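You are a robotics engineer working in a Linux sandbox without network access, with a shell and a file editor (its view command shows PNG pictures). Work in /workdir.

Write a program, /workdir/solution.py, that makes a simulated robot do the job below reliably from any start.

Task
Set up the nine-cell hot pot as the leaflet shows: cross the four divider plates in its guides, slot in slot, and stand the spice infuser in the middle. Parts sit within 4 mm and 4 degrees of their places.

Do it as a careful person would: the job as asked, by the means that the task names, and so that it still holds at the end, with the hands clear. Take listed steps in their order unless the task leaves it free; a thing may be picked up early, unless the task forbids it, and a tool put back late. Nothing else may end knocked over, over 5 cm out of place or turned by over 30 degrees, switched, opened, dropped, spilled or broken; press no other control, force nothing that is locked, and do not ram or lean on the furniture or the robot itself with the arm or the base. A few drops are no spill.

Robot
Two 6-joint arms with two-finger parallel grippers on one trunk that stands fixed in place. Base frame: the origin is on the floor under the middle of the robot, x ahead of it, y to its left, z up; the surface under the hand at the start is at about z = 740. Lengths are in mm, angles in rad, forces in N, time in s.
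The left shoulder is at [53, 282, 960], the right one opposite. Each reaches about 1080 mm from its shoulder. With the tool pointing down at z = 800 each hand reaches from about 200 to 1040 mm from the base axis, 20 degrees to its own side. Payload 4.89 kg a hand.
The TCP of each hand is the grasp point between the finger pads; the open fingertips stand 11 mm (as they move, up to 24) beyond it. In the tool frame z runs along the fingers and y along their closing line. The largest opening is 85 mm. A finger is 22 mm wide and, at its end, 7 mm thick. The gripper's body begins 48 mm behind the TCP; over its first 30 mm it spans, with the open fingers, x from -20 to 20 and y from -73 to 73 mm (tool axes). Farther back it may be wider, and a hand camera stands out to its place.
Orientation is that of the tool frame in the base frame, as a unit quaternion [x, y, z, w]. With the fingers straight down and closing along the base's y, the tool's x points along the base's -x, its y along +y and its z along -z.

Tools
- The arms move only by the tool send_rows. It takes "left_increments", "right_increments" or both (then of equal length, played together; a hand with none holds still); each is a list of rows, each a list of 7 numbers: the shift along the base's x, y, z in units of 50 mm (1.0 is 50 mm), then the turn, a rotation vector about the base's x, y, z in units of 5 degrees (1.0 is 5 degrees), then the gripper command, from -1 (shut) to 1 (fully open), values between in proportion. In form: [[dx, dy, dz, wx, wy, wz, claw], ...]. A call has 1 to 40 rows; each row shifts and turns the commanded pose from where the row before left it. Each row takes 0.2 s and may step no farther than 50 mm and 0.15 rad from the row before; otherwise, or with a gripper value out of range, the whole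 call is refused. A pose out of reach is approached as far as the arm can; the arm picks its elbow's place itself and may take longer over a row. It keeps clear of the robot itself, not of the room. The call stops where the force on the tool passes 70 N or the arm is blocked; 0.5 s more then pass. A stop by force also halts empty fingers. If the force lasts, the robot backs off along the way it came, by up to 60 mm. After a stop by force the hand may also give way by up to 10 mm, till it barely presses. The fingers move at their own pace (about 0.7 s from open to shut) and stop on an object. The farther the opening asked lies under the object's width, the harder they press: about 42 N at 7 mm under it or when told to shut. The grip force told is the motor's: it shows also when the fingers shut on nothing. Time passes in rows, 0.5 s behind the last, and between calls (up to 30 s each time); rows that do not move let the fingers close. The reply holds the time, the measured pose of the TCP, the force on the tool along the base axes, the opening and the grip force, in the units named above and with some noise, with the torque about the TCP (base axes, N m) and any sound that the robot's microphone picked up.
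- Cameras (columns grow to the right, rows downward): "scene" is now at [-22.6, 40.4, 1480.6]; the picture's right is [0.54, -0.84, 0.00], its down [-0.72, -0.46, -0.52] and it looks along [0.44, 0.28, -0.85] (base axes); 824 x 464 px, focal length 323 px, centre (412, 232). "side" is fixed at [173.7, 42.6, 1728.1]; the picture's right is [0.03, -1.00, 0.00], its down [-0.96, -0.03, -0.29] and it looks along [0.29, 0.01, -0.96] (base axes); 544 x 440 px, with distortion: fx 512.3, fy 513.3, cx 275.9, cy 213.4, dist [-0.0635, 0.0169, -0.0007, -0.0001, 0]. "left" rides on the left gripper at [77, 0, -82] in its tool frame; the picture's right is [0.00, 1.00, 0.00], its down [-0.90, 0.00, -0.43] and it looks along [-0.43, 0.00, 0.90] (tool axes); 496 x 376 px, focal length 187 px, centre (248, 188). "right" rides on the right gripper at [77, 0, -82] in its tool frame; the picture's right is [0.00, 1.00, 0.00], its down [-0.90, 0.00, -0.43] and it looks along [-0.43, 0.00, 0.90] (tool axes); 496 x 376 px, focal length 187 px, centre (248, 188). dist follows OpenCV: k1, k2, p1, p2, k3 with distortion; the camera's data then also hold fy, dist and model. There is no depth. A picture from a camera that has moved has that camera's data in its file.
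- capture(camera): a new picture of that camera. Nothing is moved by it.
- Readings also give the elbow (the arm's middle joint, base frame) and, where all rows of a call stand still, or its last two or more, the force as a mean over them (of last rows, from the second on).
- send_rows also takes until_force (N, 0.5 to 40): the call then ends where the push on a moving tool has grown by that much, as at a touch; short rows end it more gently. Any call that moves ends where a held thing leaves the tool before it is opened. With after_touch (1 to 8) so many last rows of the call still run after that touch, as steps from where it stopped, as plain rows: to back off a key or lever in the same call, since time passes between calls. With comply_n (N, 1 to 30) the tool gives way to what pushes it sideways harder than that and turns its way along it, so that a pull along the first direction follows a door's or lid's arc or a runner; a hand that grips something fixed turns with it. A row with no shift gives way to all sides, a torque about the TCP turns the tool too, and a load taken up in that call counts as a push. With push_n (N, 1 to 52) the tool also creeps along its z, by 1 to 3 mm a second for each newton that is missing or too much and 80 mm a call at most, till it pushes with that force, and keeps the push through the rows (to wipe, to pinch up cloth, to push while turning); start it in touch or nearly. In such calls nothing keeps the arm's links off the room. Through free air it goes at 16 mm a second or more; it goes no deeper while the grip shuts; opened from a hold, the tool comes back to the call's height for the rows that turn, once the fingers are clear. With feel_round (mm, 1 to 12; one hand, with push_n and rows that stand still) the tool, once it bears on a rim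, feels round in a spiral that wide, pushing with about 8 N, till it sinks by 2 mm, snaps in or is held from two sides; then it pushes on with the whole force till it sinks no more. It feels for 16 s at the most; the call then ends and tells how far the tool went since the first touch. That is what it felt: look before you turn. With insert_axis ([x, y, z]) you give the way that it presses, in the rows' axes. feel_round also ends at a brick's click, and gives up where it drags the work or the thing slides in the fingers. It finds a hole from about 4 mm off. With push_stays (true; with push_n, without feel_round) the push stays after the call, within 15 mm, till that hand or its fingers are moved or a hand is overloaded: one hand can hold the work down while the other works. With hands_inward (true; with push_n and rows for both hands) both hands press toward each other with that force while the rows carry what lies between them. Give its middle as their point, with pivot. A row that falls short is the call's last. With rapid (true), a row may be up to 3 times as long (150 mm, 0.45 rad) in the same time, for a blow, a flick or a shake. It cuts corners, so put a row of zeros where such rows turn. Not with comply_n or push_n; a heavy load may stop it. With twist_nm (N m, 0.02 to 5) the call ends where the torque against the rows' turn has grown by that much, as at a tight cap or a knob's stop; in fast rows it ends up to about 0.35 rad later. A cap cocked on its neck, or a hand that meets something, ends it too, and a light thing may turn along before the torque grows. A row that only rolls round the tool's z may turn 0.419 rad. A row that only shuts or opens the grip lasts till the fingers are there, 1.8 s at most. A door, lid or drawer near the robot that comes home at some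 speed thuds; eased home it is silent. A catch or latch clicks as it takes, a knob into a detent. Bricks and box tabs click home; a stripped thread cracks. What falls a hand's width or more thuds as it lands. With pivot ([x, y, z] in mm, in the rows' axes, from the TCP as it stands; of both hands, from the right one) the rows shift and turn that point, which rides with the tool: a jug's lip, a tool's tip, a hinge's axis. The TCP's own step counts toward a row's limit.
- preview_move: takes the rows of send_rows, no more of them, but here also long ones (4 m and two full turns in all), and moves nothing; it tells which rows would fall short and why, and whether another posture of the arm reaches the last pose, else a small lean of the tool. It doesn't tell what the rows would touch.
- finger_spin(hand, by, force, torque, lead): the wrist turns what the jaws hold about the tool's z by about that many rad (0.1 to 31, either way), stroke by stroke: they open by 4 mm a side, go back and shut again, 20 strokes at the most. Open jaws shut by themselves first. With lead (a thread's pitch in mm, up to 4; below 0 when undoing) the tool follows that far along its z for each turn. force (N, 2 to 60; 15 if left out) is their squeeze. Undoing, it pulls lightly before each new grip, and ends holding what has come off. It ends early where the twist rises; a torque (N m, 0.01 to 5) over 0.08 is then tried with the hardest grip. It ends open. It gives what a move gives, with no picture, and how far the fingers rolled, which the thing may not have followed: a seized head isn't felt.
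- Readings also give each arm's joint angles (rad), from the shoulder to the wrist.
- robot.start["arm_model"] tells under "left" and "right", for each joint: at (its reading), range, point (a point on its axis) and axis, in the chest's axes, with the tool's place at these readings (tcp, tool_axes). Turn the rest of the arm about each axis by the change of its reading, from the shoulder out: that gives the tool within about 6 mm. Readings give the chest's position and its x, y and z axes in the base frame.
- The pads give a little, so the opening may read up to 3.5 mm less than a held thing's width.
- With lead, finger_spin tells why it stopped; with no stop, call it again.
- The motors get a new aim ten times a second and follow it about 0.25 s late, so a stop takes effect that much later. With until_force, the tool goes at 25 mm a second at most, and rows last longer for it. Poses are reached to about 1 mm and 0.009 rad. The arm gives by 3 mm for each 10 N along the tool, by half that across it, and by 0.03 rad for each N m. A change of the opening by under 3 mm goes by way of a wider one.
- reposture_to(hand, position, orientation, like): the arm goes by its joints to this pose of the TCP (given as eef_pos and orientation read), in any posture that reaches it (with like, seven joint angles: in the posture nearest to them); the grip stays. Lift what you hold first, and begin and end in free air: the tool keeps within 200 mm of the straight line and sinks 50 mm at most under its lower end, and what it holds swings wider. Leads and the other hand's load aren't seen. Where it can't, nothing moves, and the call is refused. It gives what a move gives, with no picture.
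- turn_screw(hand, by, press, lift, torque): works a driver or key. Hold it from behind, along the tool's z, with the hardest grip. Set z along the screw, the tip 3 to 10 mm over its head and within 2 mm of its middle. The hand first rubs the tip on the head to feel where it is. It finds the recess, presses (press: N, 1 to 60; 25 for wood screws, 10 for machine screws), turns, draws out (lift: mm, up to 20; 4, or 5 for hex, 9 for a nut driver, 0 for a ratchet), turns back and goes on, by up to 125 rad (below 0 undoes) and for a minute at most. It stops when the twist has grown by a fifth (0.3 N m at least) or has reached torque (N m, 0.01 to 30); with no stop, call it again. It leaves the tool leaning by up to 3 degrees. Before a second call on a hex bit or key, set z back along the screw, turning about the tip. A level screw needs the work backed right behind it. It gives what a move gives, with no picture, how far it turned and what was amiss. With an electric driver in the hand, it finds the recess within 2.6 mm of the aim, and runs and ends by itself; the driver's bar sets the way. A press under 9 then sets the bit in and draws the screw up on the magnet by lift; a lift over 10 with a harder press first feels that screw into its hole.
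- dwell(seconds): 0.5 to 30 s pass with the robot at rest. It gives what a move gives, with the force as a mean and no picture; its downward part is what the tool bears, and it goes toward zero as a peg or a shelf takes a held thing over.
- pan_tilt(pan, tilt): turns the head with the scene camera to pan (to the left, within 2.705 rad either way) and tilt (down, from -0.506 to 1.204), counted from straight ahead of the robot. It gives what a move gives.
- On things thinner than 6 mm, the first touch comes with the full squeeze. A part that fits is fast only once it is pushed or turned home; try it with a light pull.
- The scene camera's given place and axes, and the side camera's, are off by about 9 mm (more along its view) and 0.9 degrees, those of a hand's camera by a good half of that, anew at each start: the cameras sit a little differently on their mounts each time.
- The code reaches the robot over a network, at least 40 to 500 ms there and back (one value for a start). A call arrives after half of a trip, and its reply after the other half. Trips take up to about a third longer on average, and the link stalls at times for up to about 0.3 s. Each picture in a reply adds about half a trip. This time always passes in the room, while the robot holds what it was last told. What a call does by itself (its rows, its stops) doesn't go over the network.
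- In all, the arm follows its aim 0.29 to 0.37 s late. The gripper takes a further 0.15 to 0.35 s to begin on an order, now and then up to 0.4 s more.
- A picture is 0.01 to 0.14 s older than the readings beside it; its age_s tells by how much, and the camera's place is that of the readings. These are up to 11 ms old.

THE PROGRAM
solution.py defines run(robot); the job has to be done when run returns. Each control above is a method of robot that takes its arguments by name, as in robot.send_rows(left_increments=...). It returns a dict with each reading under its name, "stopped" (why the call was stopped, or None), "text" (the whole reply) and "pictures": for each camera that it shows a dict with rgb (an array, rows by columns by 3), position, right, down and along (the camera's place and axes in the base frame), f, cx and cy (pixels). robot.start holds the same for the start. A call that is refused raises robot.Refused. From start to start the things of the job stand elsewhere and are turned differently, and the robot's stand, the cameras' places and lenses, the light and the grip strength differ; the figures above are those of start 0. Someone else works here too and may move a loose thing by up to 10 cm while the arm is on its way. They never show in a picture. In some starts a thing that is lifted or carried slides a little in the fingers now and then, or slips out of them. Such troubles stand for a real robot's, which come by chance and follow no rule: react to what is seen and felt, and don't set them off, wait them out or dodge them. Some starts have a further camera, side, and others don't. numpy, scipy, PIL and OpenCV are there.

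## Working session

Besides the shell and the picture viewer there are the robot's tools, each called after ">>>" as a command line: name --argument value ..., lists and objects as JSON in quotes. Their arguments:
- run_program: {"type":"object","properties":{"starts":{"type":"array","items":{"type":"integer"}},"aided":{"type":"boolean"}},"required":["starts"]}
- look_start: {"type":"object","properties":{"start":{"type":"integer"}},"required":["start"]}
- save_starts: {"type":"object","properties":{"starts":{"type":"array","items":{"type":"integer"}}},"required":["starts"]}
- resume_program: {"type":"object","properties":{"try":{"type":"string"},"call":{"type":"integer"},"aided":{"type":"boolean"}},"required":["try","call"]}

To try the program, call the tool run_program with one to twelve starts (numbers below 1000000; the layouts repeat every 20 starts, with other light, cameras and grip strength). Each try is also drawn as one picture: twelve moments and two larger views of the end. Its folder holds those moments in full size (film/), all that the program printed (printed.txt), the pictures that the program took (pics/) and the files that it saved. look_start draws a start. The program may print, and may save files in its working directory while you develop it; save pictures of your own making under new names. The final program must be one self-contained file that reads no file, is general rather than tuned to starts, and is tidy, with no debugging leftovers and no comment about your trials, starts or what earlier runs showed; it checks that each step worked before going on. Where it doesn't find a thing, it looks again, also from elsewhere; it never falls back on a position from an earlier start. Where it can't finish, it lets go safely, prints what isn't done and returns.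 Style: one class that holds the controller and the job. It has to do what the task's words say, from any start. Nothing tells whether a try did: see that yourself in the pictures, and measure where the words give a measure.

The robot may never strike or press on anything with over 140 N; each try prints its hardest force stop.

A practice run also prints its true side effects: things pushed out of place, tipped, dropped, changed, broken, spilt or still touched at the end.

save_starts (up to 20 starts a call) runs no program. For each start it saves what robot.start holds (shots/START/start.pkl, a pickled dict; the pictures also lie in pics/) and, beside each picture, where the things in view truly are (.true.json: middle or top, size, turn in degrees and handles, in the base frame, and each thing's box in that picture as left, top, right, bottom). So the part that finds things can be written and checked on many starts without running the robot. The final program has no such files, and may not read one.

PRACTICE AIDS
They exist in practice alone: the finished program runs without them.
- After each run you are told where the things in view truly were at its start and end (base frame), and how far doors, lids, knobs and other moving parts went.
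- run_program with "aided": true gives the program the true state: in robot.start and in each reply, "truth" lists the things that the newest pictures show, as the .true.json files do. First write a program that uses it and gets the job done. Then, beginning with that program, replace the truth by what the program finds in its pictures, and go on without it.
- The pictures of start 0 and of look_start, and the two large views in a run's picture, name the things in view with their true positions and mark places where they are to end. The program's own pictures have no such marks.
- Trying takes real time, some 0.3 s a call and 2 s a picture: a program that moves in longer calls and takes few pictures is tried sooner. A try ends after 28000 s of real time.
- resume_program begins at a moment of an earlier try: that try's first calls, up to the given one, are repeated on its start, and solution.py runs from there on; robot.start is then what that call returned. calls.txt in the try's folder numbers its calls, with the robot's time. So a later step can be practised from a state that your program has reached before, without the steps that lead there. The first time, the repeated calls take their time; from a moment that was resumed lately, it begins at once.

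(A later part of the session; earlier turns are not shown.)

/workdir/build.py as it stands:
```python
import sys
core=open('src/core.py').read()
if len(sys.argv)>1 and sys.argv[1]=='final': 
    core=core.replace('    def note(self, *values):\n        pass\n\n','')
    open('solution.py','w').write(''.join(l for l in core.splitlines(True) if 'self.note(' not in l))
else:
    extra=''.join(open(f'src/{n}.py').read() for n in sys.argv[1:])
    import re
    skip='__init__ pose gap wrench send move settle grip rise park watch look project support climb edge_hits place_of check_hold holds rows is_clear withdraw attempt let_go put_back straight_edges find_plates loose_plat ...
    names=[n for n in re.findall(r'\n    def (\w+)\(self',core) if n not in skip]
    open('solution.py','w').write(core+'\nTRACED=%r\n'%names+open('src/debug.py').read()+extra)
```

```bash
cd /workdir && sed -n 320,742p src/core.py
```

```text
        return not taken.any()

    def grip(self, hand, opening):
        self.opening[hand] = opening
        self.send(hand, np.zeros((1, 6)))
        self.send(hand, np.zeros((2, 6)))

    def rise(self, hand, height, pace=30.0):
        pose = self.pose(hand)
        if pose[2, 3] < height - 2:
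            self.move(hand, raised(pose, height - pose[2, 3]), pace, rest=0)

    def withdraw(self, hand):
        """Back out along the fingers and up."""
        if self.pose(hand)[2, 3] < 940:
            self.move(hand, self.pose(hand) @ frame((0, 0, -45)), 15, rest=0)
        self.rise(hand, 960)

    def park(self, hand):
        side = 1 if hand == "left" else -1
        self.rise(hand, 1060)
        self.opening[hand] = 10
        self.move(hand, tool((520, 90 + 440 * side, 1100), -30 - 30 * side), rest=0)

    def watch(self, hand):
        """Take the post from which the hand's camera sees the other hand at work over the pot."""
        centre = self.pot[:3, 3]
        post = tool(centre + (112, 112, 305), -135, 42) if hand == "left" else tool(centre + (0, -190, 270), 90, 40)
        if np.abs(offset(post, self.pose(hand))).max() > 8:
            self.opening[hand] = 10
            self.rise(hand, 1000)
            self.move(hand, post)

    # ---------------------------------------------------------------- holding

    def take(self, hand, thing, grasp, grip, slack, run_in=42):
        """Run in along the fingers and shut them; a touch within slack of the grasp is near enough.

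        Returns the thing's pose in the hand."""
        self.move(hand, grasp @ frame((0, 0, -run_in)))
        if self.touches(hand, grasp, 5, 6):
            short = -offset(grasp, self.pose(hand))[2]
            if short > slack:
                raise RuntimeError("the fingers met something on their way in")
            grasp = grasp @ frame((0, 0, -short - 2))
        self.settle(hand, grasp)
        hold = np.linalg.inv(grasp) @ thing
        self.held[hand] = SimpleNamespace(source=grasp, grip=grip)
        self.grip(hand, grip.shut)
        self.check_hold(hand)
        return hold

    def holds(self, hand):
        return hand in self.held and self.held[hand].grip.least < self.gap(hand) < self.held[hand].grip.most

    def check_hold(self, hand):
        if not self.holds(hand):
            raise RuntimeError(f"the {hand} hand does not hold the part")

    def put_back(self, hand):
        """Lower what the hand still holds to where it was taken, or remember where it lost a plate."""
        self.send(hand, np.zeros((2, 6)))
        if self.holds(hand):
            source = self.held[hand].source
            if np.linalg.norm((source - self.pose(hand))[:2, 3]) > 10:
                self.rise(hand, self.pot[2, 3] + RIM + 126, 10)
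                self.move(hand, raised(source, self.pose(hand)[2, 3] - source[2, 3]), 25)
            self.touches(hand, raised(source, -3), 4, 5)
        elif hand in self.held and self.held[hand].grip in (PLATE_GRIP, WIDE_PLATE_GRIP):
            self.lost = frame((*self.pose(hand)[:2, 3], self.pot[2, 3] + 52))

    def let_go(self, hand):
        if hand in self.held:
            self.grip(hand, self.held.pop(hand).grip.open)
        self.withdraw(hand)

    # ---------------------------------------------------------------- pictures

    def look(self, camera):
        """A new picture, with maps of edge direction (as doubled angles) at three degrees of blur."""
        picture = self.robot.capture(camera=camera)["pictures"][camera]
        pose = frame(picture["position"])
        pose[:3, :3] = Rotation.from_matrix(np.array([picture[k] for k in ("right", "down", "along")]).T).as_matrix()
        image = cv2.GaussianBlur(picture["rgb"].astype(np.float32), (0, 0), .7)
        rows, cols = np.indices(image.shape[:2])
        clear = (rows > 2) & (cols > 2) & (rows < image.shape[0] - 3) & (cols < image.shape[1] - 3)
        if camera in OTHER:
            across, down = np.abs(cols - picture["cx"]) / picture["f"], (rows - picture["cy"]) / picture["f"]
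            gap = self.gap(camera)
            finger = (down > .08) & (across < .19 + .0062 * gap)
            link = down > .31 + .7 * np.maximum(0, across - .4 - .006 * gap)
            clear &= ~(finger | link) | ((across < .004 * gap - .02) & (down < .5))
        gx, gy = cv2.Scharr(image, -1, 1, 0, scale=1 / 32), cv2.Scharr(image, -1, 0, 1, scale=1 / 32)
        field = np.dstack([(gx * gx - gy * gy).mean(2), (2 * gx * gy).mean(2)])
        slope = np.sqrt(np.linalg.norm(field, axis=2)) + 1e-6
        noise = np.percentile(slope[clear], 30)
        field *= (clear / slope / (cv2.GaussianBlur(slope, (0, 0), 2.0) + 2 * noise + .3))[..., None]
        grey = cv2.GaussianBlur(image.mean(2), (0, 0), .9)
        xx, yy, xy = (cv2.Sobel(grey, -1, *order, scale=.25) for order in ((2, 0), (0, 2), (1, 1)))
        spots = np.sqrt(np.maximum(xx * yy - xy * xy - .05 * (xx + yy) ** 2, 0))
        spots = spots / (spots + 3 * cv2.GaussianBlur(spots, (0, 0), 5) + noise + .1)
        field = np.dstack([field, 2.5 * clear * (spots - cv2.GaussianBlur(spots, (0, 0), 3.5))]).astype(np.float32)
        fields = [field] + [cv2.GaussianBlur(field, (0, 0), blur) * np.float32(gain)
                            for blur, gain in ((1.3, (1.35, 1.35, 2.2)), (3.0, (2.3, 2.3, 5)))]
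        return SimpleNamespace(camera=camera, pose=pose, focal=picture["f"], image=image, clear=clear, noise=noise,
                               centre=np.float32([picture["cx"], picture["cy"]]) - .5,
                               fields=[np.dstack([f, clear]) for f in fields])

    def project(self, view, model, poses, mount=None):
        """Pixels, directions in the picture and weights of a model's edge points at each of the poses."""
        eye = view.pose @ nudge(self.mount[view.camera] if mount is None else mount)
        seen = (np.linalg.inv(eye) @ poses).astype(np.float32)
        turn, shift = seen[:, :3, :3], seen[:, :3, 3:]
        edges, weight = model(-(turn * shift).sum(1))
        edges = np.swapaxes(edges, -1, -2).astype(np.float32)
        x, y, z = np.moveaxis(turn @ edges[..., :3, :] + shift, 1, 0)
        tx, ty, tz = np.moveaxis(turn @ edges[..., 3:, :], 1, 0)
        z = np.maximum(z, 1)
        x, y = x / z, y / z
        du, dv = tx - x * tz, ty - y * tz
        weight = weight * (z > 20) * np.where((du == 0) & (dv == 0), 1, np.minimum(1, 1.5 * np.hypot(du, dv)))
        return x * view.focal + view.centre[0], y * view.focal + view.centre[1], du, dv, weight

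    def support(self, views, model, poses, blur=0):
        """How well the pictures' edges follow the model at each pose: about 0 for chance, 1 for a full match."""
        spot = ~model(np.ones((1, 3)))[0][..., 3:].reshape(-1, 3).any(1)
        parts = np.float32([~spot, spot][:1 + spot.any()]).T
        scores = []
        for first in range(0, len(poses), 1000):
            total = seen = 0
            for view in views:
                u, v, du, dv, weight = self.project(view, model, poses[first:first + 1000])
                found = cv2.remap(view.fields[blur], u, v, cv2.INTER_LINEAR)
                match = (found[..., 0] * (dv * dv - du * du) - found[..., 1] * 2 * du * dv) / (du * du + dv * dv + 1e-3)
                total = total + (weight * np.clip(match + spot * found[..., 2], -.5, 1.2)) @ parts
                seen = seen + (weight * (.25 + .75 * found[..., 3]) + .02) @ parts
            share = total / (seen + 2)
            scores.append((share.mean(1) + share.min(1)) / 2)
        return np.concatenate(scores)

    def climb(self, views, model, poses, spread, blurs=(1, 1, 0, 0), tries=60):
        """Random local search from each pose, with the spread in the model's axes. Poses and scores, best first."""
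        spread = np.array(spread, float)
        for blur in blurs:
            steps = self.random.normal(size=(len(poses), tries, 6)) * spread
            steps[:, 0] = 0
            trials = poses[:, None] @ nudge(steps)
            scores = self.support(views, model, trials.reshape(-1, 4, 4), blur).reshape(len(poses), tries)
            poses = trials[np.arange(len(poses)), scores.argmax(1)]
            spread = spread * .65
        order = np.argsort(-scores.max(1))
        return poses[order], scores.max(1)[order]

    def search(self, views, model, poses, spread, blur=1, keep=10, rough=None):
        """Score many poses and climb from the best of them."""
        best = peaks(poses, self.support(views, rough or model, poses, blur), keep, 2.5 * max(spread[:3]))
        return self.climb(views, model, best, spread, (blur, 1, 0, 0))

    def edge_hits(self, view, model, pose, window):
        """For each model point the edge next to it: pixel, normal, trust, and the point's weight."""
        u, v, du, dv, weight = (np.ravel(a) for a in self.project(view, model, pose[None]))
        normal = np.c_[-dv, du] / (np.hypot(du, dv)[:, None] + 1e-6)
        along = np.arange(-window - .5, window + .51, .25)
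        profile = 0
        for side in (-.8, 0, .8):
            us = u[:, None] + along * normal[:, :1] + side * normal[:, 1:]
            vs = v[:, None] + along * normal[:, 1:] - side * normal[:, :1]
            profile = profile + cv2.remap(view.image, us.astype(np.float32), vs.astype(np.float32), cv2.INTER_CUBIC) / 3
        slope = np.sqrt(((profile[:, 4:] - profile[:, :-4]) ** 2).mean(2))
        along = along[2:-2]
        crest = np.zeros_like(slope)
        crest[:, 1:-1] = slope[:, 1:-1] * ((slope[:, 1:-1] >= slope[:, 2:]) & (slope[:, 1:-1] >= slope[:, :-2]))
        best = np.clip((crest * np.exp(-(along / window) ** 2)).argmax(1), 1, len(along) - 2)
        a, b, c = (slope[np.arange(len(best)), best + k] for k in (-1, 0, 1))
        shift = along[best] + .25 * np.clip(.5 * (a - c) / np.minimum(a - 2 * b + c, -1e-6), -1, 1)
        rows = np.clip(np.round(v), 0, view.clear.shape[0] - 1).astype(int)
        cols = np.clip(np.round(u), 0, view.clear.shape[1] - 1).astype(int)
        weight = weight * view.clear[rows, cols]
        trust = weight * (crest.max(1) > 0) * b ** 2 / (b ** 2 + (5 * view.noise + 1) ** 2)
        return np.c_[u, v] + shift[:, None] * normal, normal, trust, weight

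    def refine(self, views, model, pose, spread, windows=(2.5, 1.5, 1.5), mount_spread=None, first_hits=None):
        """Fit the pose, and on request the camera's mount, to the edges next to the model's.

        Returns the pose and the share of the model's visible points that then lie on an edge."""
        camera = views[0].camera
        scale = np.r_[spread, np.zeros(6) if mount_spread is None else mount_spread].astype(float)
        free = np.flatnonzero(scale)
        state, start, start_mount = np.zeros(12), pose, self.mount[camera].copy()

        def misses(values):
            mount = None if mount_spread is None else start_mount + values[6:]
            trial = start @ nudge([values[:6]])
            pixels = [np.vstack(self.project(view, model, trial, mount)[:2]).T for view in views]
            return np.concatenate([((at - hit[0]) * hit[1]).sum(1) for at, hit in zip(pixels, hits)])

        for window in windows:
            given = first_hits and window > 3
            hits = first_hits if given else [self.edge_hits(view, model, pose, window) for view in views]
            trust, miss = np.concatenate([hit[2] for hit in hits]), misses(state)
            slopes = np.array([(misses(state + .05 * np.eye(12)[k]) - miss) / .05 for k in free]).T
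            step = np.zeros(len(free))
            for _ in range(6):
                weight = trust / (1 + ((miss + slopes @ step) / (.25 * window)) ** 2) / (.6 * window) ** 2
                step = -np.linalg.solve(slopes.T @ (slopes * weight[:, None]) + np.diag(scale[free] ** -2),
                                        slopes.T @ (weight * miss) + state[free] / scale[free] ** 2)
            state[free] += step
            pose = start @ nudge(state[:6])
            self.mount[camera] = start_mount + state[6:]
        return pose, (trust * (np.abs(misses(state)) < .7)).sum() / (sum(hit[3].sum() for hit in hits) + 10)

    def straight_edges(self, views, centre, reach):
        """Poses with their x along the edges that pairs of views may have in common."""
        sights = []
        for view in views:
            finder = cv2.createLineSegmentDetector(cv2.LSD_REFINE_STD, 1.0, .6, 1.0)
            ends = finder.detect(view.image.mean(2).astype(np.uint8))[0].reshape(-1, 2, 2)
            cols, rows = ends.mean(1).astype(int).T
            ends = ends[(np.linalg.norm(ends[:, 0] - ends[:, 1], axis=1) > 18) & view.clear[rows, cols]]
            eye = view.pose @ nudge(self.mount[view.camera])
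            rays = np.dstack([(ends - view.centre) / view.focal, np.ones(ends.shape[:2])]) @ eye[:3, :3].T
            sights.append((eye[:3, 3], rays))
        ends = []
        for (eye, rays), (other_eye, other_rays) in combinations(sights, 2):
            planes = np.cross(other_rays[:, 0], other_rays[:, 1])
            depths = planes @ (other_eye - eye) / (rays @ planes.T + 1e-12)
            ends.append(np.swapaxes(eye + depths[..., None] * rays[:, :, None], 1, 2).reshape(-1, 2, 3))
        ends = np.vstack(ends)
        ends = ends[(np.abs(ends - centre) < reach).all((1, 2))]
        edges = []
        for start, end in ends:
            x, y, z = (end - start) * np.sign(end[0] - start[0])
            if 35 < np.hypot(x, y) < 250 and abs(z) < np.hypot(x, y):
                edges.append(frame((start + end) / 2, *np.degrees([np.arctan2(y, x), -np.arctan2(z, np.hypot(x, y))])))
        return np.array(edges + [frame(centre)])

    # ---------------------------------------------------------------- the pot

    def scene_view(self, pan=.2, tilt=1.0):
        self.state.update(self.robot.pan_tilt(pan=pan, tilt=tilt))
        return self.look("scene")

    def spot_pot(self):
        """Find the pot roughly with the head camera."""
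        poses = grid((200, -450, TABLE), (800, 600, TABLE), 8, [frame(yaw=yaw) for yaw in range(-45, 45, 5)])
        for pan, tilt in ((.2, 1.0), (.6, .9), (-.3, .9), (.1, .7)):
            view = self.scene_view(pan, tilt)
            found, scores = self.search([view], POT, poses, (4, 4, 3, 0, 0, 2), 2, 16, ROUGH_POT)
            if scores[0] > .6:
                self.pot = frame((*found[0][:2, 3], TABLE), wrap(yaw_of(found[0]), 90))
                return view
        raise RuntimeError("the pot was not found")

    def calibrate(self, views, pot_spread, mount_spread):
        """Fit the pot in each view by itself, then one pot and one camera mount to all those edges."""
        self.mount[views[0].camera] = np.zeros(6)
        poses = self.pot @ grid((-36, -36, -8), (36, 36, 8), 4, [frame(yaw=yaw) for yaw in (-2, 0, 2)])
        hits = []
        for view in views:
            pose = self.search([view], POT, poses, (2, 2, 2, .5, .5, .7))[0][0]
            hits.append(self.edge_hits(view, POT, self.refine([view], POT, pose, (10, 10, 10, 1, 1, 2))[0], 1.5))
        return self.refine(views, POT, self.pot, pot_spread, (12, 6, 4, 2, 1.5, 1.5), mount_spread, hits)

    def calibrate_hand(self, hand):
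        self.opening[hand] = 10
        views = []
        for yaw, lean, distance in ((90, 15, 350), (90, 0, 200), (0, 0, 200), (-90, 0, 200), (-90, 15, 350)):
            self.move(hand, sight(self.pot[:3, 3] + (0, 0, RIM), yaw, lean, distance))
            views.append(self.look(hand))
        pot, share = self.calibrate(views, (20, 20, .7, 0, 0, 5), (6, 6, 6, .6, .6, .6))
        if share < .68:
            raise RuntimeError(f"the {hand} camera's views of the pot do not agree")
        self.pot = pot

    def survey(self):
        """Find the pot and learn how each camera sits on its mount."""
        self.park("left")
        self.park("right")
        scene = self.spot_pot()
        self.calibrate_hand("right")
        self.calibrate([scene], np.zeros(6), (8, 8, 8, .8, .8, .8))
        self.park("right")
        self.calibrate_hand("left")
        self.rack = self.pot @ frame((0, -240, 52))
        self.surveyed = True

    def track_pot(self, views):
        """Measure the pot anew. True if it is still about where it was."""
        pot, share = self.refine(views, POT, self.pot, (3, 3, 0, 0, 0, 1))
        if share < .6:
            poses = self.pot @ grid((-130, -130, 0), (130, 130, 0), 6, [frame(yaw=yaw) for yaw in range(-45, 45, 4)])
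            pot = self.search(views, POT, poses, (3, 3, 0, 0, 0, 1.5), 2, 16, ROUGH_POT)[0][0]
            pot, share = self.refine(views, POT, pot, (3, 3, 0, 0, 0, 1))
            if share < .5:
                raise RuntimeError("the pot is not in view")
        change = offset(self.pot, pot)
        self.pot = pot
        return np.abs(change).max() < 5

    # ---------------------------------------------------------------- the plates

    def place_of(self, index):
        """Where a plate belongs: the first two run front to back with their slots up, the others across them."""
        return self.pot @ frame(yaw=90 * (index // 2)) @ frame((0, 40 - 80 * (index % 2), FLOOR + PLATE_Z))

    def overview(self, hand):
        """Look into the pot from above with this hand and from the side with the other one."""
        for _ in range(3):
            self.watch(OTHER[hand])
            self.rise(hand, 940)
            yaw = 90 * (yaw_of(self.pose(hand)) > 45)
            self.move(hand, sight(self.pot[:3, 3] + (0, 0, RIM), yaw, 0, 240))
            views = [self.look(hand), self.look(OTHER[hand])]
            if self.track_pot(views[:1]):
                return views
        raise RuntimeError("the pot does not stay put")

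    def edge_is_at(self, views, place, spread):
        """Whether the pictures show the upper edge of a plate at this place."""
        plate = self.refine(views, TOP_EDGE, place, spread, (2.5, 1.5))[0]
        return self.support(views, TOP_EDGE, plate[None])[0] > .5 and abs(offset(place, plate)[2]) < 3.5

    def press_home(self, index):
        """Press on a plate's upper edge with shut fingers. True if it is then felt at its proper height."""
        edge = self.place_of(index) @ frame((0, 0, PLATE_Z + FINGERTIP), 90 if index < 2 else -90) @ DOWN
        self.watch("left")
        self.opening["right"] = 0
        self.move("right", raised(edge, 90))
        felt = self.touches("right", raised(edge, -8), 3, 12) and abs(offset(edge, self.pose("right"))[2]) < 3
        self.withdraw("right")
        return felt

    def is_seated(self, views, index):
        """Go by the pictures; where they leave doubt about a plate that was fed in, go by touch."""
        if self.edge_is_at(views, self.place_of(index), (0, 1, 3, 0, 1, .3)):
            return True
        if index in self.fed:
            self.fed.remove(index)
            if self.press_home(index):
                self.pressed.add(index)
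        return index in self.pressed

    def plate_guesses(self, views, centre):
        """Poses to search from, the ways they may vary and the score they need: upright in the holder, then anyhow."""
        centre = np.r_[centre[:2], self.pot[2, 3] + 52]
        turns = [frame(yaw=yaw) for yaw in np.arange(-60, 60, 2.5)]
        yield grid(centre - (200, 180, 0), centre + (200, 160, 0), 4, turns), np.array([1, 1, 0, 1, 0, 1]), .36
        edges = self.straight_edges(views, centre + (0, 0, 23), (280, 280, 85))
        edges = peaks(edges, self.support(views, STRAIGHT_EDGE, edges), 80, 6)
        around = grid((-96, 0, 0), (96, 0, 0), 6, [frame(roll=roll) for roll in range(0, 360, 6)])
        yield (edges[:, None] @ around @ frame((0, 0, -PLATE_Z))).reshape(-1, 4, 4), np.ones(6), .46

    def loose_plates(self, views, centre, slots):
        """The plates outside the guides that lie or have their slots up (1) or down (-1), the clearest first."""
        known = [self.place_of(index) for index, name in enumerate(PLATES) if name not in self.missing]
        for poses, free, needed in self.plate_guesses(views, centre):
            poses = peaks(poses, self.support(views, ROUGH_PLATE, poses, 1), 150, 7)
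            poses = np.vstack([poses, poses @ frame(roll=180)])
            poses = poses[poses[:, 2, 2] > -.55]
            poses = self.climb(views, ROUGH_PLATE, poses, free * (2.5, 1.5, 1, 1.5, .7, .7), (1, 0), 30)[0][:60]
            poses, scores = self.climb(views, PLATE[slots], poses, free * (2.5, 1.5, 1.5, 1.5, .5, .5), (1, 0, 0, 0), 50)
            for pose in peaks(poses, scores, 12, 6):
                plate, share = self.refine(views, FINE_PLATE[slots], pose, (2, 2, 1.5, 2, 1, 1))
                score, right_way, wrong_way = (self.support(views, model, plate[None])[0]
                                               for model in (PLATE[slots], SLOTS[slots], SLOTS[-slots]))
                self.note("plate", plate, score, share, right_way, wrong_way, free[2])
                if score > needed and share > .45 and right_way > wrong_way + .12:
                    if not any(coplanar(plate, other) for other in known):
                        known.append(plate)
                        yield plate

    def find_plates(self, slots):
        """Loose plates and their views: where one was lost, the most tilted first; at the holder; in the pot."""
        lost, self.lost = self.lost, None
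        for spot in [lost] * (lost is not None) + [self.rack, raised(self.pot, 52)]:
            views = []
            for turn, lean in ((0, 3), (-75, 32), (-40, 20), (75, 32)):
                self.move("right", sight(spot[:3, 3], yaw_of(spot) + turn, lean, 285))
                views.append(self.look("right"))
                plates = self.loose_plates(views, spot[:3, 3], slots) if len(views) > 1 else []
                for plate in sorted(plates, key=tilt_of, reverse=True) if spot is lost else plates:
                    yield plate, views
            self.park("left")

    def take_standing(self, plate, views, slots):
        """Pinch a plate at the middle of its upper edge. Returns its pose in the hand, or None for want of room."""
        if not self.is_clear(plate @ PINCH, PLATE_GRIP.open):
            return None
        self.opening["right"] = PLATE_GRIP.open
        self.move("right", plate @ PINCH @ frame((20, 0, -67)))
        near = self.look("right")
        if not self.edge_is_at([near], plate, (0, 1, 1, 0, .5, .3)):
            raise RuntimeError("the plate is no longer where it was seen")
        plate = self.refine(views + [near], FINE_PLATE[slots], plate, (2, 2, 1.5, 1.5, 1, 1))[0]
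        if tilt_of(plate) < 7:
            # In its holder a plate leans a little; it is drawn out upright, over the middle of its slot.
            plate = frame((plate @ (0, 0, -28, 1))[:3] + (0, 0, 28), yaw_of(plate))
            if np.abs(offset(self.pot, plate)[:2]).max() > FLANGE:
                self.rack = plate
        return self.take("right", plate, plate @ PINCH, PLATE_GRIP, 24)

    def take_lying(self, plate, views, slots):
        """The same for a plate that lies: the left hand takes it across its width and holds it out to the right."""
        plate = plate @ frame(yaw=180 * (plate[2, 1] < 0))
        meeting = frame((440, self.pot[1, 3] - 150, self.pot[2, 3] + RIM + 75), yaw=35, roll=45)
        self.park("right")
        for along, spin in product((52, -52), (0, 180)):
            grasp = frame((along, 4, 0), roll=-90) @ DOWN @ frame(yaw=spin)
            at = raised(plate @ grasp, max(self.pot[2, 3] + 12 - plate[2, 3], 0))
            if self.is_clear(at, 85) and self.reaches("left", raised(at, 150), at, raised(at, 150), meeting @ grasp):
                break
        else:
            return None
        self.opening.update(left=WIDE_PLATE_GRIP.open, right=PLATE_GRIP.open)
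        self.move("left", raised(at, 1000 - at[2, 3]), rest=0)
        self.move("left", plate @ grasp @ frame((0, 0, -90)), 25)
        plate = self.refine(views + [self.look("left")], FINE_PLATE[slots], plate, (2, 2, 2, 1, 1, 1))[0]
        hold = self.take("left", plate, plate @ grasp, WIDE_PLATE_GRIP, 9, 85)
        self.rise("left", meeting[2, 3], 10)
        self.move("left", meeting @ np.linalg.inv(hold), 15)
        self.check_hold("left")
        self.move("right", meeting @ PINCH @ frame((0, 0, -120)))
        hold = self.take("right", meeting, meeting @ PINCH, PLATE_GRIP, 0)
```

```bash
cd /workdir && cat mkres.py nt.sh src/res.py src/debug.py last.py t40.py; diff src/core_v4.txt src/core.py | head -250
```

```text
import pickle,glob,numpy as np
S=[]
for r in sorted(glob.glob('runs/027_*')+glob.glob('runs/*_start*/state.pkl')):
    if not r.endswith('.pkl'): continue
    s=pickle.load(open(r,'rb')); C=pickle.load(open(r.replace('state','log'),'rb'))['calls']
    c=[c for c in C if c['name']=='send_rows' and 'right_increments' in c['kw'] and abs(c['kw']['right_increments'][-1][6]-(6/42.5-1))<1e-3][-1]
    S.append(dict(key=C[-2]['reply']['t'],mount={k:v.tolist() for k,v in s['mount'].items()},pot=s['pot'].tolist(),rack=s['rack'].tolist(),missing=s['missing'],lost=c['reply']['right_eef_pos']))
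    print(r,len(C)-1,S[-1]['key'])
open('src/res.py','w').write('STATES=%r\n'%S+'''
class Done(Exception): pass
class Resumed(Dev):
    def set_plate(self, index):
        Dev.set_plate(self, index)
        self.sets += 1
        if self.sets >= 1: raise Done
def run(robot):
    rec = Rec(robot); job = Resumed(rec); rec.job = job; job.sets = 0
    s = min(STATES, key=lambda s: abs(s['key'] - robot.start['t']))
    job.mount = {k: np.array(v) for k, v in s['mount'].items()}; job.pot = np.array(s['pot']); job.rack = np.array(s['rack'])
    job.missing = s['missing']; job.surveyed = True; job.lost = frame((*s['lost'][:2], 792))
    try: job.work()
    except Done: job.park('right'); job.scene_view(); print('ONE PLATE SET')
    finally: pickle.dump(dict(calls=rec.calls, start=robot.start), open('log.pkl', 'wb'))
''')
#!/bin/bash
d=$(ls -d runs/*_start$1 | tail -1); echo $d
grep -v " feed \|loose_plates>\|standing_infuser\|edge_is_at>\|track_pot>\|>overview\|pic \|is_seated>\|inspect_plate>refine" $d/notes.txt | awk '/ plate P/ && $(NF-4)<0.55 {next} {print}' | sed -e "s/('squ[^)]*), //g; s/  */ /g" | cut -c1-${3:-150} | head -${2:-60}
STATES=[{'key': 484.1, 'mount': {'left': [10.437282623680767, 3.538202711039987, 6.826509289219526, -0.0024780862508158603, -0.2055757887288618, -0.04222937564727979], 'right': [-3.8251329674434658, 1.0020120715500669, 6.311103470190369, 0.39488430898454263, -0.1682283846826763, -0.0635428657339557], 'scene': [-5.017034677943581, 2.496359472594006, -6.222195683189011, -0.16616291527772956, -0.1508909063489313, 0.3826300669190025]}, 'pot': [[0.9999122418459373, 0.013247966131861385, 0.0, 419.2335580349832], [-0.013247966131861385, 0.9999122418459373, 0.0, 158.65989253388165], [0.0, 0.0, 0.9999999999999998, 740.1344149672619], [0.0, 0.0, 0.0, 1.0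]], 'rack': [[0.996655207019623, 0.0817214679302364, 0.0, 413.308878924539], [-0.0817214679302364, 0.996655207019623, -0.0, -144.20560464363456], [-0.0, 0.0, 1.0, 792.807269923977], [0.0, 0.0, 0.0, 1.0]], 'missing': ['plate 4', 'the infuser'], 'lost': [458.8, 160.4, 926.8]}, {'key': 461.7, 'mount': {'left': [0.3861379223853021, 0.5690202434957049, -0.44739115368349824, -0.0891210484164159, -0.3356230760592823, 0.02462383666638002], 'right': [0.9545934703904809, -0.4061423607930764, -9.474446351977225, -0.20278009828864269, 0.0014514598094170234, 0.2063773097172137], 'scene': [-3.366663225116586, -3.1290006986413443, -5.385040918296636, -0.20913300995774117, -0.8383050950151854, 0.266801777693463]}, 'pot': [[0.9995072374141569, -0.031389684310785995, 0.0, 453.6703433423656], [0.031389684310785995, 0.9995072374141569, 0.0, 154.7867891374195], [0.0, 0.0, 0.9999999999999998, 739.5963131347106], [0.0, 0.0, 0.0, 1.0]], 'rack': [[0.9768400998005304, 0.2139706041064752, 0.0, 486.05115698535803], [-0.2139706041064752, 0.9768400998005304, -0.0, -175.16169015458541], [-0.0, 0.0, 1.0, 793.0665254290566], [0.0, 0.0, 0.0, 1.0]], 'missing': ['plate 4', 'the infuser'], 'lost': [491.8, 90.5, 926.1]}, {'key': 283.2, 'mount': {'left': [1.7745678353104697, 2.65359423937801, 0.38372026525242947, -0.07502756060355252, 0.06879018805971661, 0.22955622257691774], 'right': [1.0158534042108667, -0.4118300117189402, -1.766726023276004, -0.09069834224991566, -0.24084432024611907, -0.031186731429678385], 'scene': [0.5109728693775745, 3.8823451491756567, -9.329514568236737, -0.015857553131548668, 0.5222128105345858, -0.4103531572637504]}, 'pot': [[0.9981554833064512, -0.060709399150913924, 0.0, 402.7714840910037], [0.060709399150913924, 0.998155483306451, 0.0, 159.92415801291028], [0.0, 0.0, 0.9999999999999996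, 739.9965022258217], [0.0, 0.0, 0.0, 1.0]], 'rack': [[0.988368460794994, 0.15207822232566492, 0.0, 380.87549534504785], [-0.15207822232566492, 0.988368460794994, -0.0, -115.06489200084954], [-0.0, 0.0, 0.9999999999999999, 793.0667394902287], [0.0, 0.0, 0.0, 1.0]], 'missing': ['plate 3', 'plate 4', 'the infuser'], 'lost': [373.3, -6.8, 925.5]}, {'key': 120.8, 'mount': {'left': [-6.129274713386028, -1.725714347669423, -2.88514625233641, 0.35505562938720175, -0.3938740849151996, 0.004009233309482687], 'right': [-0.6654305742117989, -1.2169408721598272, -1.2331167810297372, -0.29516349709765016, -0.392194108376343, -0.06296890266157165], 'scene': [0.8345161783382163, -2.661363626112662, -18.151918434927847, 0.05285805441319249, -0.3435198426695548, -0.37278436755662125]}, 'pot': [[0.9997509772535784, -0.022315543473431405, 0.0, 403.46225818489864], [0.02231554347343141, 0.9997509772535785, 0.0, 173.6658652114774], [0.0, 0.0, 0.9999999999999999, 739.6230743292431], [0.0, 0.0, 0.0, 1.0]], 'rack': [[0.945279661297492, 0.3262611866852978, 0.0, 512.6809395869666], [-0.3262611866852978, 0.945279661297492, -0.0, -133.38682884254618], [-0.0, 0.0, 0.9999999999999999, 793.304189839052], [0.0, 0.0, 0.0, 1.0]], 'missing': ['plate 1', 'plate 2', 'plate 3', 'plate 4', 'the infuser'], 'lost': [462.1, 18.8, 928.4]}, {'key': 463.9, 'mount': {'left': [-0.9321504089636654, -0.1914382269803596, -5.221588959944676, -0.3505780843773238, 0.4063771560869229, 0.21629412321724314], 'right': [-0.2392665651259704, 3.834941032707234, -0.5600558756381218, -0.22351109313264014, -0.2647233052765159, -0.03029354063864762], 'scene': [3.9223512902185305, -1.4454011763653247, -6.511124319124872, 0.5027591432791728, 0.3606845637995251, -0.3447454478726847]}, 'pot': [[0.99945884331398, 0.03289408034101782, 0.0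, 380.9625133744367], [-0.03289408034101781, 0.99945884331398, 0.0, 154.38546399299028], [0.0, 0.0, 0.9999999999999996, 739.6357948710377], [0.0, 0.0, 0.0, 1.0]], 'rack': [[0.9945001005997279, -0.1047356190946093, 0.0, 335.78382204475304], [0.1047356190946093, 0.9945001005997279, 0.0, -149.32744349492572], [0.0, 0.0, 1.0, 792.0879778622005], [0.0, 0.0, 0.0, 1.0]], 'missing': ['plate 4', 'the infuser'], 'lost': [400.8, 88.8, 927.6]}, {'key': 199.8, 'mount': {'left': [3.048745221793148, 3.0049064519878415, 8.110461582608083, -0.1329990163214024, 0.49431884504032303, 0.3214016664139501], 'right': [1.9123516190804424, 0.9252219140221962, 8.73610729477341, -0.05955872153880621, 0.0727319969686037, 0.12872336589709488], 'scene': [2.065803558426068, 2.929969335012598, -6.391859668029489, -0.0016469641441007332, 0.7039058083449575, 0.15046443810810223]}, 'pot': [[0.9994238014284748, 0.03394208506053372, 0.0, 376.5478813463035], [-0.03394208506053372, 0.9994238014284746, 0.0, 257.04710266480447], [0.0, 0.0, 0.9999999999999997, 740.0661739989201], [0.0, 0.0, 0.0, 1.0]], 'rack': [[0.9981788157564485, -0.0603245536664282, 0.0, 349.8012071645186], [0.0603245536664282, 0.9981788157564485, 0.0, 10.464163555114643], [0.0, 0.0, 0.9999999999999999, 792.1516651229169], [0.0, 0.0, 0.0, 1.0]], 'missing': ['plate 2', 'plate 3', 'plate 4', 'the infuser'], 'lost': [359.9, 91.6, 925.6]}, {'key': 127.9, 'mount': {'left': [-4.579068499667365, 4.706615101378451, -3.447837308339597, 0.1004149180426334, 0.0871302713898589, 0.12925307070566514], 'right': [2.6744704577356577, -3.6932651735329776, -0.47297394561907247, 0.18518224599826297, -0.18552414015844204, 0.05824430733861279], 'scene': [6.608447740511706, -1.704243006879569, -6.388530674944314, -0.14626551716872144, 0.8955939629414539, -0.3167260606294124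]}, 'pot': [[0.9997884221270187, -0.0205696616590077, 0.0, 440.5389508781012], [0.0205696616590077, 0.9997884221270187, 0.0, 121.92824440758251], [0.0, 0.0, 0.9999999999999999, 740.0292221506041], [0.0, 0.0, 0.0, 1.0]], 'rack': [[0.947535476987949, 0.31965062153735935, 0.0, 463.7536627612414], [-0.31965062153735935, 0.947535476987949, -0.0, -108.8080319159831], [-0.0, 0.0, 1.0000000000000002, 792.3305287446187], [0.0, 0.0, 0.0, 1.0]], 'missing': ['plate 1', 'plate 2', 'plate 3', 'plate 4', 'the infuser'], 'lost': [442.5, 116.5, 924.9]}, {'key': 302.1, 'mount': {'left': [1.3391878157411428, -5.796100063748176, 5.6053342643652275, 0.34124800692235896, -0.1579537069485628, 0.04799683229587363], 'right': [0.6696415985156524, 0.7983981179676832, 4.508889547006403, 0.5338277569563905, -0.57879500501088, -0.16891497119905444], 'scene': [-6.56789637234203, -2.441622779105944, -13.02253524999988, 0.5571780755035441, 0.09839544536293286, 0.21965678813212408]}, 'pot': [[0.9991102898666822, -0.04217379141734846, 0.0, 418.9653230176298], [0.042173791417348463, 0.999110289866682, 0.0, 58.84181383343207], [0.0, 0.0, 0.9999999999999996, 740.3738320683515], [0.0, 0.0, 0.0, 1.0]], 'rack': [[0.9807304965037251, -0.19536553746133645, 0.0, 498.1423618249496], [0.19536553746133645, 0.9807304965037251, 0.0, -219.14794089407988], [0.0, 0.0, 1.0, 793.0749106628584], [0.0, 0.0, 0.0, 1.0]], 'missing': ['plate 3', 'plate 4', 'the infuser'], 'lost': [387.1, 36.6, 926.2]}, {'key': 290.5, 'mount': {'left': [1.6470901508688875, -1.3316594739027585, 2.044732405286645, 0.5497960832395794, 0.08691364203458386, 0.3143503308779041], 'right': [0.9169696519805111, 1.6226779281314059, 8.662940313643098, -0.5259352709396916, 0.0211321270817774, -0.039121651531702974], 'scene': [-5.280254269386688, -7.277697085173071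, 9.097628261322697, 0.10824455163578026, -0.5972426826226829, 0.04680783117068221]}, 'pot': [[0.9976800144400547, -0.06807781420471978, 0.0, 495.46698615161864], [0.06807781420471977, 0.9976800144400549, 0.0, 177.83171340066542], [0.0, 0.0, 1.0000000000000002, 739.9473308594173], [0.0, 0.0, 0.0, 1.0]], 'rack': [[0.8613183850087963, 0.5080655859688188, 0.0, 508.3303367939051], [-0.5080655859688188, 0.8613183850087963, -0.0, -118.94229150212081], [-0.0, 0.0, 1.0000000000000002, 793.4898115752004], [0.0, 0.0, 0.0, 1.0]], 'missing': ['plate 3', 'plate 4', 'the infuser'], 'lost': [488.0, -3.4, 926.4]}, {'key': 239.8, 'mount': {'left': [0.03327922156532119, -0.36260849243256965, 6.730331062038338, 0.12445786737390124, 0.022120357749083854, 0.25828022455251914], 'right': [2.760355474342555, 2.0304901386131435, 6.9303836987582255, -0.19831873802886277, 0.21707837384628753, 0.10296104241936115], 'scene': [3.301584274504574, -2.075962134183934, 6.826389812739384, 0.7865096978414376, 0.9993165348559391, -0.40538685792494866]}, 'pot': [[0.9983940103947159, -0.05665156668580622, 0.0, 417.047757331818], [0.056651566685806225, 0.9983940103947159, 0.0, 111.20603504985958], [0.0, 0.0, 0.9999999999999998, 740.0559948535487], [0.0, 0.0, 0.0, 1.0]], 'rack': [[0.976082767652504, 0.21739924262018048, 0.0, 410.59839542740593], [-0.21739924262018048, 0.976082767652504, -0.0, -147.6826854057256], [-0.0, 0.0, 1.0000000000000002, 793.4695791985084], [0.0, 0.0, 0.0, 1.0]], 'missing': ['plate 2', 'plate 3', 'plate 4', 'the infuser'], 'lost': [419.1, 67.5, 924.8]}, {'key': 317.1, 'mount': {'left': [-1.1552184391180156, 1.9844073820805543, -5.5098656318612615, 0.31267477207692024, -0.11263544490094766, 0.0882269809250807], 'right': [1.0160038659144812, 1.846560147046407, 6.39541211885982, -0.27742479613972587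, 0.5600752503534185, 0.19546686324500448], 'scene': [1.524919753858073, -1.9889012131740613, -1.4440509353084017, 0.7274085462936362, 0.33349633052284405, -0.20423182259489828]}, 'pot': [[0.999946302886056, -0.01036297951885407, 0.0, 436.41955349059396], [0.010362979518854072, 0.999946302886056, 0.0, 157.31544615313948], [0.0, 0.0, 1.0, 739.654350912451], [0.0, 0.0, 0.0, 1.0]], 'rack': [[0.9926385056708882, 0.12111480941431538, 0.0, 336.96728192311207], [-0.12111480941431538, 0.9926385056708882, -0.0, -121.57482894643103], [-0.0, 0.0, 1.0, 793.3973426546942], [0.0, 0.0, 0.0, 1.0]], 'missing': ['plate 3', 'plate 4', 'the infuser'], 'lost': [394.0, 138.6, 925.1]}, {'key': 337.2, 'mount': {'left': [3.4129326120375723, 0.4930683388091217, 3.094892838214194, -0.09288013603454476, 0.13987712973276284, 0.16951460156257578], 'right': [5.0842309654097, 2.4470851006924192, -0.21618038372487214, -0.22726710183877108, -0.1250522495123966, 0.06175738219016882], 'scene': [-4.15299316528282, 0.3094711472716143, -0.9426296385999917, -0.2360150037307916, 0.28502372247137264, 0.17631803992657974]}, 'pot': [[0.99999586083139, 0.002877206994280862, 0.0, 416.09040191713075], [-0.002877206994280861, 0.9999958608313899, 0.0, 169.8541744964315], [0.0, 0.0, 1.0, 740.012929802546], [0.0, 0.0, 0.0, 1.0]], 'rack': [[0.9985050743839868, -0.05465909283393956, 0.0, 395.1057226639919], [0.05465909283393956, 0.9985050743839868, 0.0, -139.92194690997167], [0.0, 0.0, 1.0000000000000002, 792.438719430166], [0.0, 0.0, 0.0, 1.0]], 'missing': ['plate 3', 'plate 4', 'the infuser'], 'lost': [376.6, 147.2, 927.6]}]

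class Done(Exception): pass
class Resumed(Dev):
    def set_plate(self, index):
        Dev.set_plate(self, index)
        self.sets += 1
        if self.sets >= 1: raise Done
def run(robot):
    rec = Rec(robot); job = Resumed(rec); rec.job = job; job.sets = 0
    s = min(STATES, key=lambda s: abs(s['key'] - robot.start['t']))
    job.mount = {k: np.array(v) for k, v in s['mount'].items()}; job.pot = np.array(s['pot']); job.rack = np.array(s['rack'])
    job.missing = s['missing']; job.surveyed = True; job.lost = frame((*s['lost'][:2], 792))
    try: job.work()
    except Done: job.park('right'); job.scene_view(); print('ONE PLATE SET')
    finally: pickle.dump(dict(calls=rec.calls, start=robot.start), open('log.pkl', 'wb'))


# ---- development recorder (not part of the final program)
import pickle, sys, traceback, warnings
warnings.filterwarnings('ignore', message='Gimbal')
np.set_printoptions(suppress=True, precision=2, linewidth=200)
class Rec:
    def __init__(s, robot):
        s.r = robot; s.start = robot.start; s.Refused = robot.Refused; s.calls = []; s.truth = robot.start.get('truth'); s.t = 0
        s.f = open('notes.txt', 'w')
    def note(s, *a):
        print('%3d %.1f' % (len(s.calls), s.t), *a, file=s.f, flush=True)
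    def __getattr__(s, name):
        def call(**kw):
            stack = [f.name for f in traceback.extract_stack()[:-1] if f.name not in ('run', 'work', 'send', '<module>', 'call', 'traced')]
            r = getattr(s.r, name)(**kw)
            s.t = r.get('t', s.t)
            if 'truth' in r: s.truth = r['truth']
            s.calls.append(dict(name=name, kw=kw, reply=r, stack=stack, mount={k: v.copy() for k, v in s.job.mount.items()}, pot=s.job.pot))
            if r.get('stopped') and 'as much as was asked' not in r['stopped']: s.note('STOP', stack[-3:], r['stopped'][:120])
            if 'heard' in r['text']: s.note('HEARD', [l for l in r['text'].split('\n') if 'heard' in l])
            if name == 'capture': s.note('pic', kw['camera'], '/'.join(stack[-3:-1]))
            return r
        return call
    def things(s, name):
        t = s.truth or []; t = t['things'] if isinstance(t, dict) else t
        return [a for a in t if a['name'] == name]
class Dev(HotPot):
    def note(self, *a):
        self.robot.note(*[brief(x) for x in a])
        if a[0] == 'SETBACK':
            print('SETBACK call', len(self.robot.calls), str(a[1])[:40]+'~'+str(a[1])[52:85])
            self.robot.note('TRUTH', [(t['name'][:3], t['centre'], t['yaw'], t['tilt']) for n in ('square pot', 'plate holder', 'divider plate', 'spice infuser') for t in self.robot.things(n)])
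def brief(x):
    if isinstance(x, np.ndarray) and x.shape == (4, 4): return 'P' + str(np.r_[x[:3, 3], Rotation.from_matrix(x[:3, :3]).as_euler('ZYX', degrees=True)].round(1))
    if isinstance(x, np.ndarray) and x.ndim == 3: return brief(x[0]) if len(x) else '[]'
    if isinstance(x, np.ndarray): return str(x[:4])
    if isinstance(x, (tuple, list)): return '(' + ' '.join(map(brief, x[:6])) + ')'
    if isinstance(x, SimpleNamespace): return getattr(x, 'camera', 'ns')
    if isinstance(x, (float, np.floating)): return '%.2f' % x
    return str(x)
def trace(name):
    f = getattr(Dev, name)
    def traced(self, *a, **k):
        up = sys._getframe(1).f_code.co_name
        try: r = f(self, *a, **k)
        except RuntimeError as e:
            self.robot.note('RAISE', name, e); raise
        if up not in ('calibrate',): self.robot.note(up + '>' + name, brief(r))
        return r
    setattr(Dev, name, traced)
for _n in TRACED: trace(_n)
def run(robot):
    rec = Rec(robot); job = Dev(rec); rec.job = job
    try: job.work()
    except RuntimeError as e: print('GAVE UP', e)
    finally:
        pickle.dump(dict(calls=rec.calls, start=robot.start), open('log.pkl', 'wb'))
import sys,glob,cv2,numpy as np
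runs=sorted(r for p in sys.argv[1:] for r in glob.glob('runs/'+p+'*')); ims=[]
for r in runs:
    f=sorted(glob.glob(r+'/pics/*_left.png'))[-1]; im=cv2.imread(f)[20:280,118:378]
    im=cv2.resize(im,(390,390),interpolation=cv2.INTER_CUBIC); cv2.putText(im,r[5:],(4,16),0,.55,(0,0,255),2); ims.append(im)
while len(ims)%4: ims.append(np.zeros_like(ims[0]))
cv2.imwrite('tmp/last.png',np.vstack([np.hstack(ims[i:i+4]) for i in range(0,len(ims),4)]))
import sys,json,glob; sys.path.insert(0,'src')
from core import *
np.set_printoptions(suppress=True,precision=1,linewidth=190)
class Files:
    def __init__(s,run,gap=10):
        s.run=run; s.start={'left_finger_gap':gap,'right_finger_gap':gap}; s.job=HotPot(s)
        s.names=[f.split('/')[-1][:-4] for f in sorted(glob.glob(f'runs/{run}/pics/*.png'))]
    def capture(s,camera):
        d=json.load(open(f'runs/{s.run}/pics/{s.cur}.json')); d['rgb']=cv2.imread(f'runs/{s.run}/pics/{s.cur}.png')[:,:,::-1]
        return {'pictures':{camera:d}}
    def view(s,name,gap=10):
        s.cur=name; cam=name.split('_')[1]; s.job.state[cam+'_finger_gap']=gap; return s.job.look(cam)
    def calib(s,pot):
        J=s.job; J.pot=pot; n=[x for x in s.names if not x.startswith('000')]
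        for cam in ('right','left'):
            J.pot,share=J.calibrate([s.view(x) for x in n if x.endswith(cam)][:5] if 0 else [s.view(x) for x in [y for y in n if y.endswith(cam)][:5]],(20,20,.7,0,0,5),(6,6,6,.6,.6,.6))
POTS={47:(417,111,-87),48:(436,158,-89),49:(416,170,-90),50:(402,160,-86),51:(403,174,91),52:(445,174,-90),53:(438,258,-90),54:(382,243,-95),55:(387,189,172),56:(447,175,-84)}
if __name__=='__main__':
  for k,(x,y,a) in POTS.items():
    F=Files(f'021_start{k}'); J=F.job; F.calib(frame((x,y,740),wrap(a,90)))
    sc=[i for i,n in enumerate(F.names) if n.endswith('scene')][2:]
    out=[]
    for i in sc:
        v=F.view(F.names[i+1]); c=v.pose[:3,3]+(-23,0,0); out.append(J.standing_infuser([v],c,60,3)[1][:2,3])
        v=F.view(F.names[i+2],38); out.append(J.standing_infuser([v],out[-1],10,2)[0].round(2))
    V=[F.view(F.names[-2],38),F.view(F.names[-1])]; J.track_pot(V[:1])
    inf=offset(J.middle(),J.standing_infuser(V,J.pot[:3,3],12,2)[1])[:2]
    pl=[offset(J.place_of(i),J.refine(V,TOP_EDGE,J.place_of(i),(0,3,3,0,2,2),(2.5,1.5))[0]) for i in range(4)]
    print(k,'seen',*out,'| end: infuser',inf,'plates y,z,pitch,yaw max',np.abs(np.array(pl))[:,[1,2,4,5]].max(0))
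6c6
< from itertools import combinations
---
> from itertools import combinations, product
24a25
> WIDE_PLATE_GRIP = SimpleNamespace(open=85, shut=68, least=74, most=82)
75a77,81
> def coplanar(plate, other):
>     """A plate's pattern repeats, so it also matches itself shifted along its own plane."""
>     return abs(offset(other, plate)[1]) < 10 and abs(plate[:3, 1] @ other[:3, 1]) > .97
> 
> 
252c258
<         self.pot = self.rack = self.stand = self.trouble = None
---
>         self.pot = self.rack = self.stand = self.lost = self.trouble = None
328c334
<         if self.pose(hand)[2, 3] < 890:
---
>         if self.pose(hand)[2, 3] < 940:
349c355
<     def take(self, hand, thing, grasp, grip, slack):
---
>     def take(self, hand, thing, grasp, grip, slack, run_in=42):
353c359
<         self.move(hand, grasp @ frame((0, 0, -42)))
---
>         self.move(hand, grasp @ frame((0, 0, -run_in)))
374c380
<         """Lower what the hand still holds to where it was taken."""
---
>         """Lower what the hand still holds to where it was taken, or remember where it lost a plate."""
381a388,389
>         elif hand in self.held and self.held[hand].grip in (PLATE_GRIP, WIDE_PLATE_GRIP):
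>             self.lost = frame((*self.pose(hand)[:2, 3], self.pot[2, 3] + 52))
594a603
>         self.rack = self.pot @ frame((0, -240, 52))
664c673,674
<         """The plates outside the guides that have their slots up (1) or down (-1), the clearest first."""
---
>         """The plates outside the guides that lie or have their slots up (1) or down (-1), the clearest first."""
>         known = [self.place_of(index) for index, name in enumerate(PLATES) if name not in self.missing]
667c677,678
<             poses = np.array([pose @ frame(roll=180 * (pose[2, 2] < 0)) for pose in poses])
---
>             poses = np.vstack([poses, poses @ frame(roll=180)])
>             poses = poses[poses[:, 2, 2] > -.55]
674d684
<                 seated = any(np.linalg.norm(offset(self.place_of(index), plate)[:3]) < 6 for index in range(4))
676,682c686,694
<                 if score > needed and share > .45 and right_way > wrong_way + .12 and not seated:
<                     yield plate
< 
<     def find_plate(self, slots):
<         """Look at the holder from ever more sides, then into the pot, for a plate whose upper edge can be pinched."""
<         beside = self.pot @ frame((0, -240, 52))
<         for spot in (beside if self.rack is None else self.rack, raised(self.pot, 52)):
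---
>                 if score > needed and share > .45 and right_way > wrong_way + .12:
>                     if not any(coplanar(plate, other) for other in known):
>                         known.append(plate)
>                         yield plate
> 
>     def find_plates(self, slots):
>         """Loose plates and their views: where one was lost, the most tilted first; at the holder; in the pot."""
>         lost, self.lost = self.lost, None
>         for spot in [lost] * (lost is not None) + [self.rack, raised(self.pot, 52)]:
687,689c699,701
<                 for plate in self.loose_plates(views, spot[:3, 3], slots) if len(views) > 1 else []:
<                     if tilt_of(plate) < 55 and self.is_clear(plate @ PINCH, PLATE_GRIP.open):
<                         return plate, views
---
>                 plates = self.loose_plates(views, spot[:3, 3], slots) if len(views) > 1 else []
>                 for plate in sorted(plates, key=tilt_of, reverse=True) if spot is lost else plates:
>                     yield plate, views
691d702
<         raise RuntimeError("no plate that can be taken was found")
693,694c704,707
<     def pick_plate(self, slots):
<         """Pinch a loose plate at the middle of its upper edge and lift it clear. Returns its pose in the hand."""
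---
>     def take_standing(self, plate, views, slots):
>         """Pinch a plate at the middle of its upper edge. Returns its pose in the hand, or None for want of room."""
>         if not self.is_clear(plate @ PINCH, PLATE_GRIP.open):
>             return None
696d708
<         plate, views = self.find_plate(slots)
707,710c719,745
<         hold = self.take("right", plate, plate @ PINCH, PLATE_GRIP, 24)
<         self.move("right", self.pose("right") @ frame((0, 0, -35)), 8, rest=0)
<         hand = self.pose("right")
<         self.move("right", tool((*hand[:2, 3], self.pot[2, 3] + RIM + 68 + hold[2, 3]), yaw_of(hand)), 18, rest=0)
---
>         return self.take("right", plate, plate @ PINCH, PLATE_GRIP, 24)
> 
>     def take_lying(self, plate, views, slots):
>         """The same for a plate that lies: the left hand takes it across its width and holds it out to the right."""
>         plate = plate @ frame(yaw=180 * (plate[2, 1] < 0))
>         meeting = frame((440, self.pot[1, 3] - 150, self.pot[2, 3] + RIM + 75), yaw=35, roll=45)
>         self.park("right")
>         for along, spin in product((52, -52), (0, 180)):
>             grasp = frame((along, 4, 0), roll=-90) @ DOWN @ frame(yaw=spin)
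>             at = raised(plate @ grasp, max(self.pot[2, 3] + 12 - plate[2, 3], 0))
>             if self.is_clear(at, 85) and self.reaches("left", raised(at, 150), at, raised(at, 150), meeting @ grasp):
>                 break
>         else:
>             return None
>         self.opening.update(left=WIDE_PLATE_GRIP.open, right=PLATE_GRIP.open)
>         self.move("left", raised(at, 1000 - at[2, 3]), rest=0)
>         self.move("left", plate @ grasp @ frame((0, 0, -90)), 25)
>         plate = self.refine(views + [self.look("left")], FINE_PLATE[slots], plate, (2, 2, 2, 1, 1, 1))[0]
>         hold = self.take("left", plate, plate @ grasp, WIDE_PLATE_GRIP, 9, 85)
>         self.rise("left", meeting[2, 3], 10)
>         self.move("left", meeting @ np.linalg.inv(hold), 15)
>         self.check_hold("left")
>         self.move("right", meeting @ PINCH @ frame((0, 0, -120)))
>         hold = self.take("right", meeting, meeting @ PINCH, PLATE_GRIP, 0)
>         self.held["right"].source = self.rack @ PINCH
>         self.grip("left", self.held.pop("left").grip.open)
>         self.move("left", self.pose("left") @ frame((0, 0, -160)), 20)
712a748,759
>     def pick_plate(self, slots):
>         """Get a loose plate into the right hand and lift it clear. Returns its pose in the hand."""
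>         for plate, views in self.find_plates(slots):
>             hold = (self.take_lying if tilt_of(plate) > 55 else self.take_standing)(plate, views, slots)
>             if hold is not None:
>                 self.move("right", self.pose("right") @ frame((0, 0, -35)), 8, rest=0)
>                 hand = self.pose("right")
>                 height = self.pot[2, 3] + RIM + 68 + hold[2, 3]
>                 self.move("right", tool((*hand[:2, 3], height), yaw_of(hand)), 18, rest=0)
>                 return hold
>         raise RuntimeError("no plate that can be taken was found")
> 
717,718c764,767
<         plate = self.search([view], PLATE[slots], poses, (1, 0, 1, 0, .5, 0))[0][0]
<         plate = self.refine([view], FINE_PLATE[slots], plate, (3, 0, 3, 0, 2, 0), (2, 1.5, 1.2))[0]
---
>         found, scores = self.search([view], PLATE[slots], poses, (1, 0, 1, 0, .5, 0))
>         if scores[0] < .37:
>             raise RuntimeError("the plate does not sit in the fingers as it should")
>         plate = self.refine([view], FINE_PLATE[slots], found[0], (3, 0, 3, 0, 2, 0), (2, 1.5, 1.2))[0]
744c793
<             if push > 9:
---
>             if push > 9 or np.abs(shift).max() > 7:
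938c987,988
<             plates = [name for index, name in enumerate(PLATES) if not self.is_seated(views, index)]
---
>             doubtful = PLATES if self.lost is None else self.missing
>             plates = [name for index, name in enumerate(PLATES) if name in doubtful and not self.is_seated(views, index)]
959,963c1009,1010
<                 for hand in OTHER:
<                     self.attempt(self.put_back, hand)
<                     self.attempt(self.let_go, hand)
<                 for hand in OTHER:
<                     self.attempt(self.park, hand)
---
>                 for hand, step in product(("right", "left"), (self.put_back, self.let_go, self.park)):
>                     self.attempt(step, hand)
```

```bash
cd /workdir && cp src/core.py src/core_v5.txt && python - <<'E'
s=open('src/core.py').read()
a='for along, spin in product((52, -52), (0, 180)):'
assert a in s
s=s.replace(a,'for along, spin in product((52, -52, 62, -62, 72, -72), (0, 180)):')
open('src/core.py','w').write(s)
E
python build.py final && python -m pyflakes solution.py; awk 'length>122' solution.py; grep -n "note" solution.py; wc -l solution.py; python -c "import ast;ast.parse(open('solution.py').read())"; cp solution.py tmp/final_036.py
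```

```text
1013 solution.py
python3.13: No module named pyflakes
```

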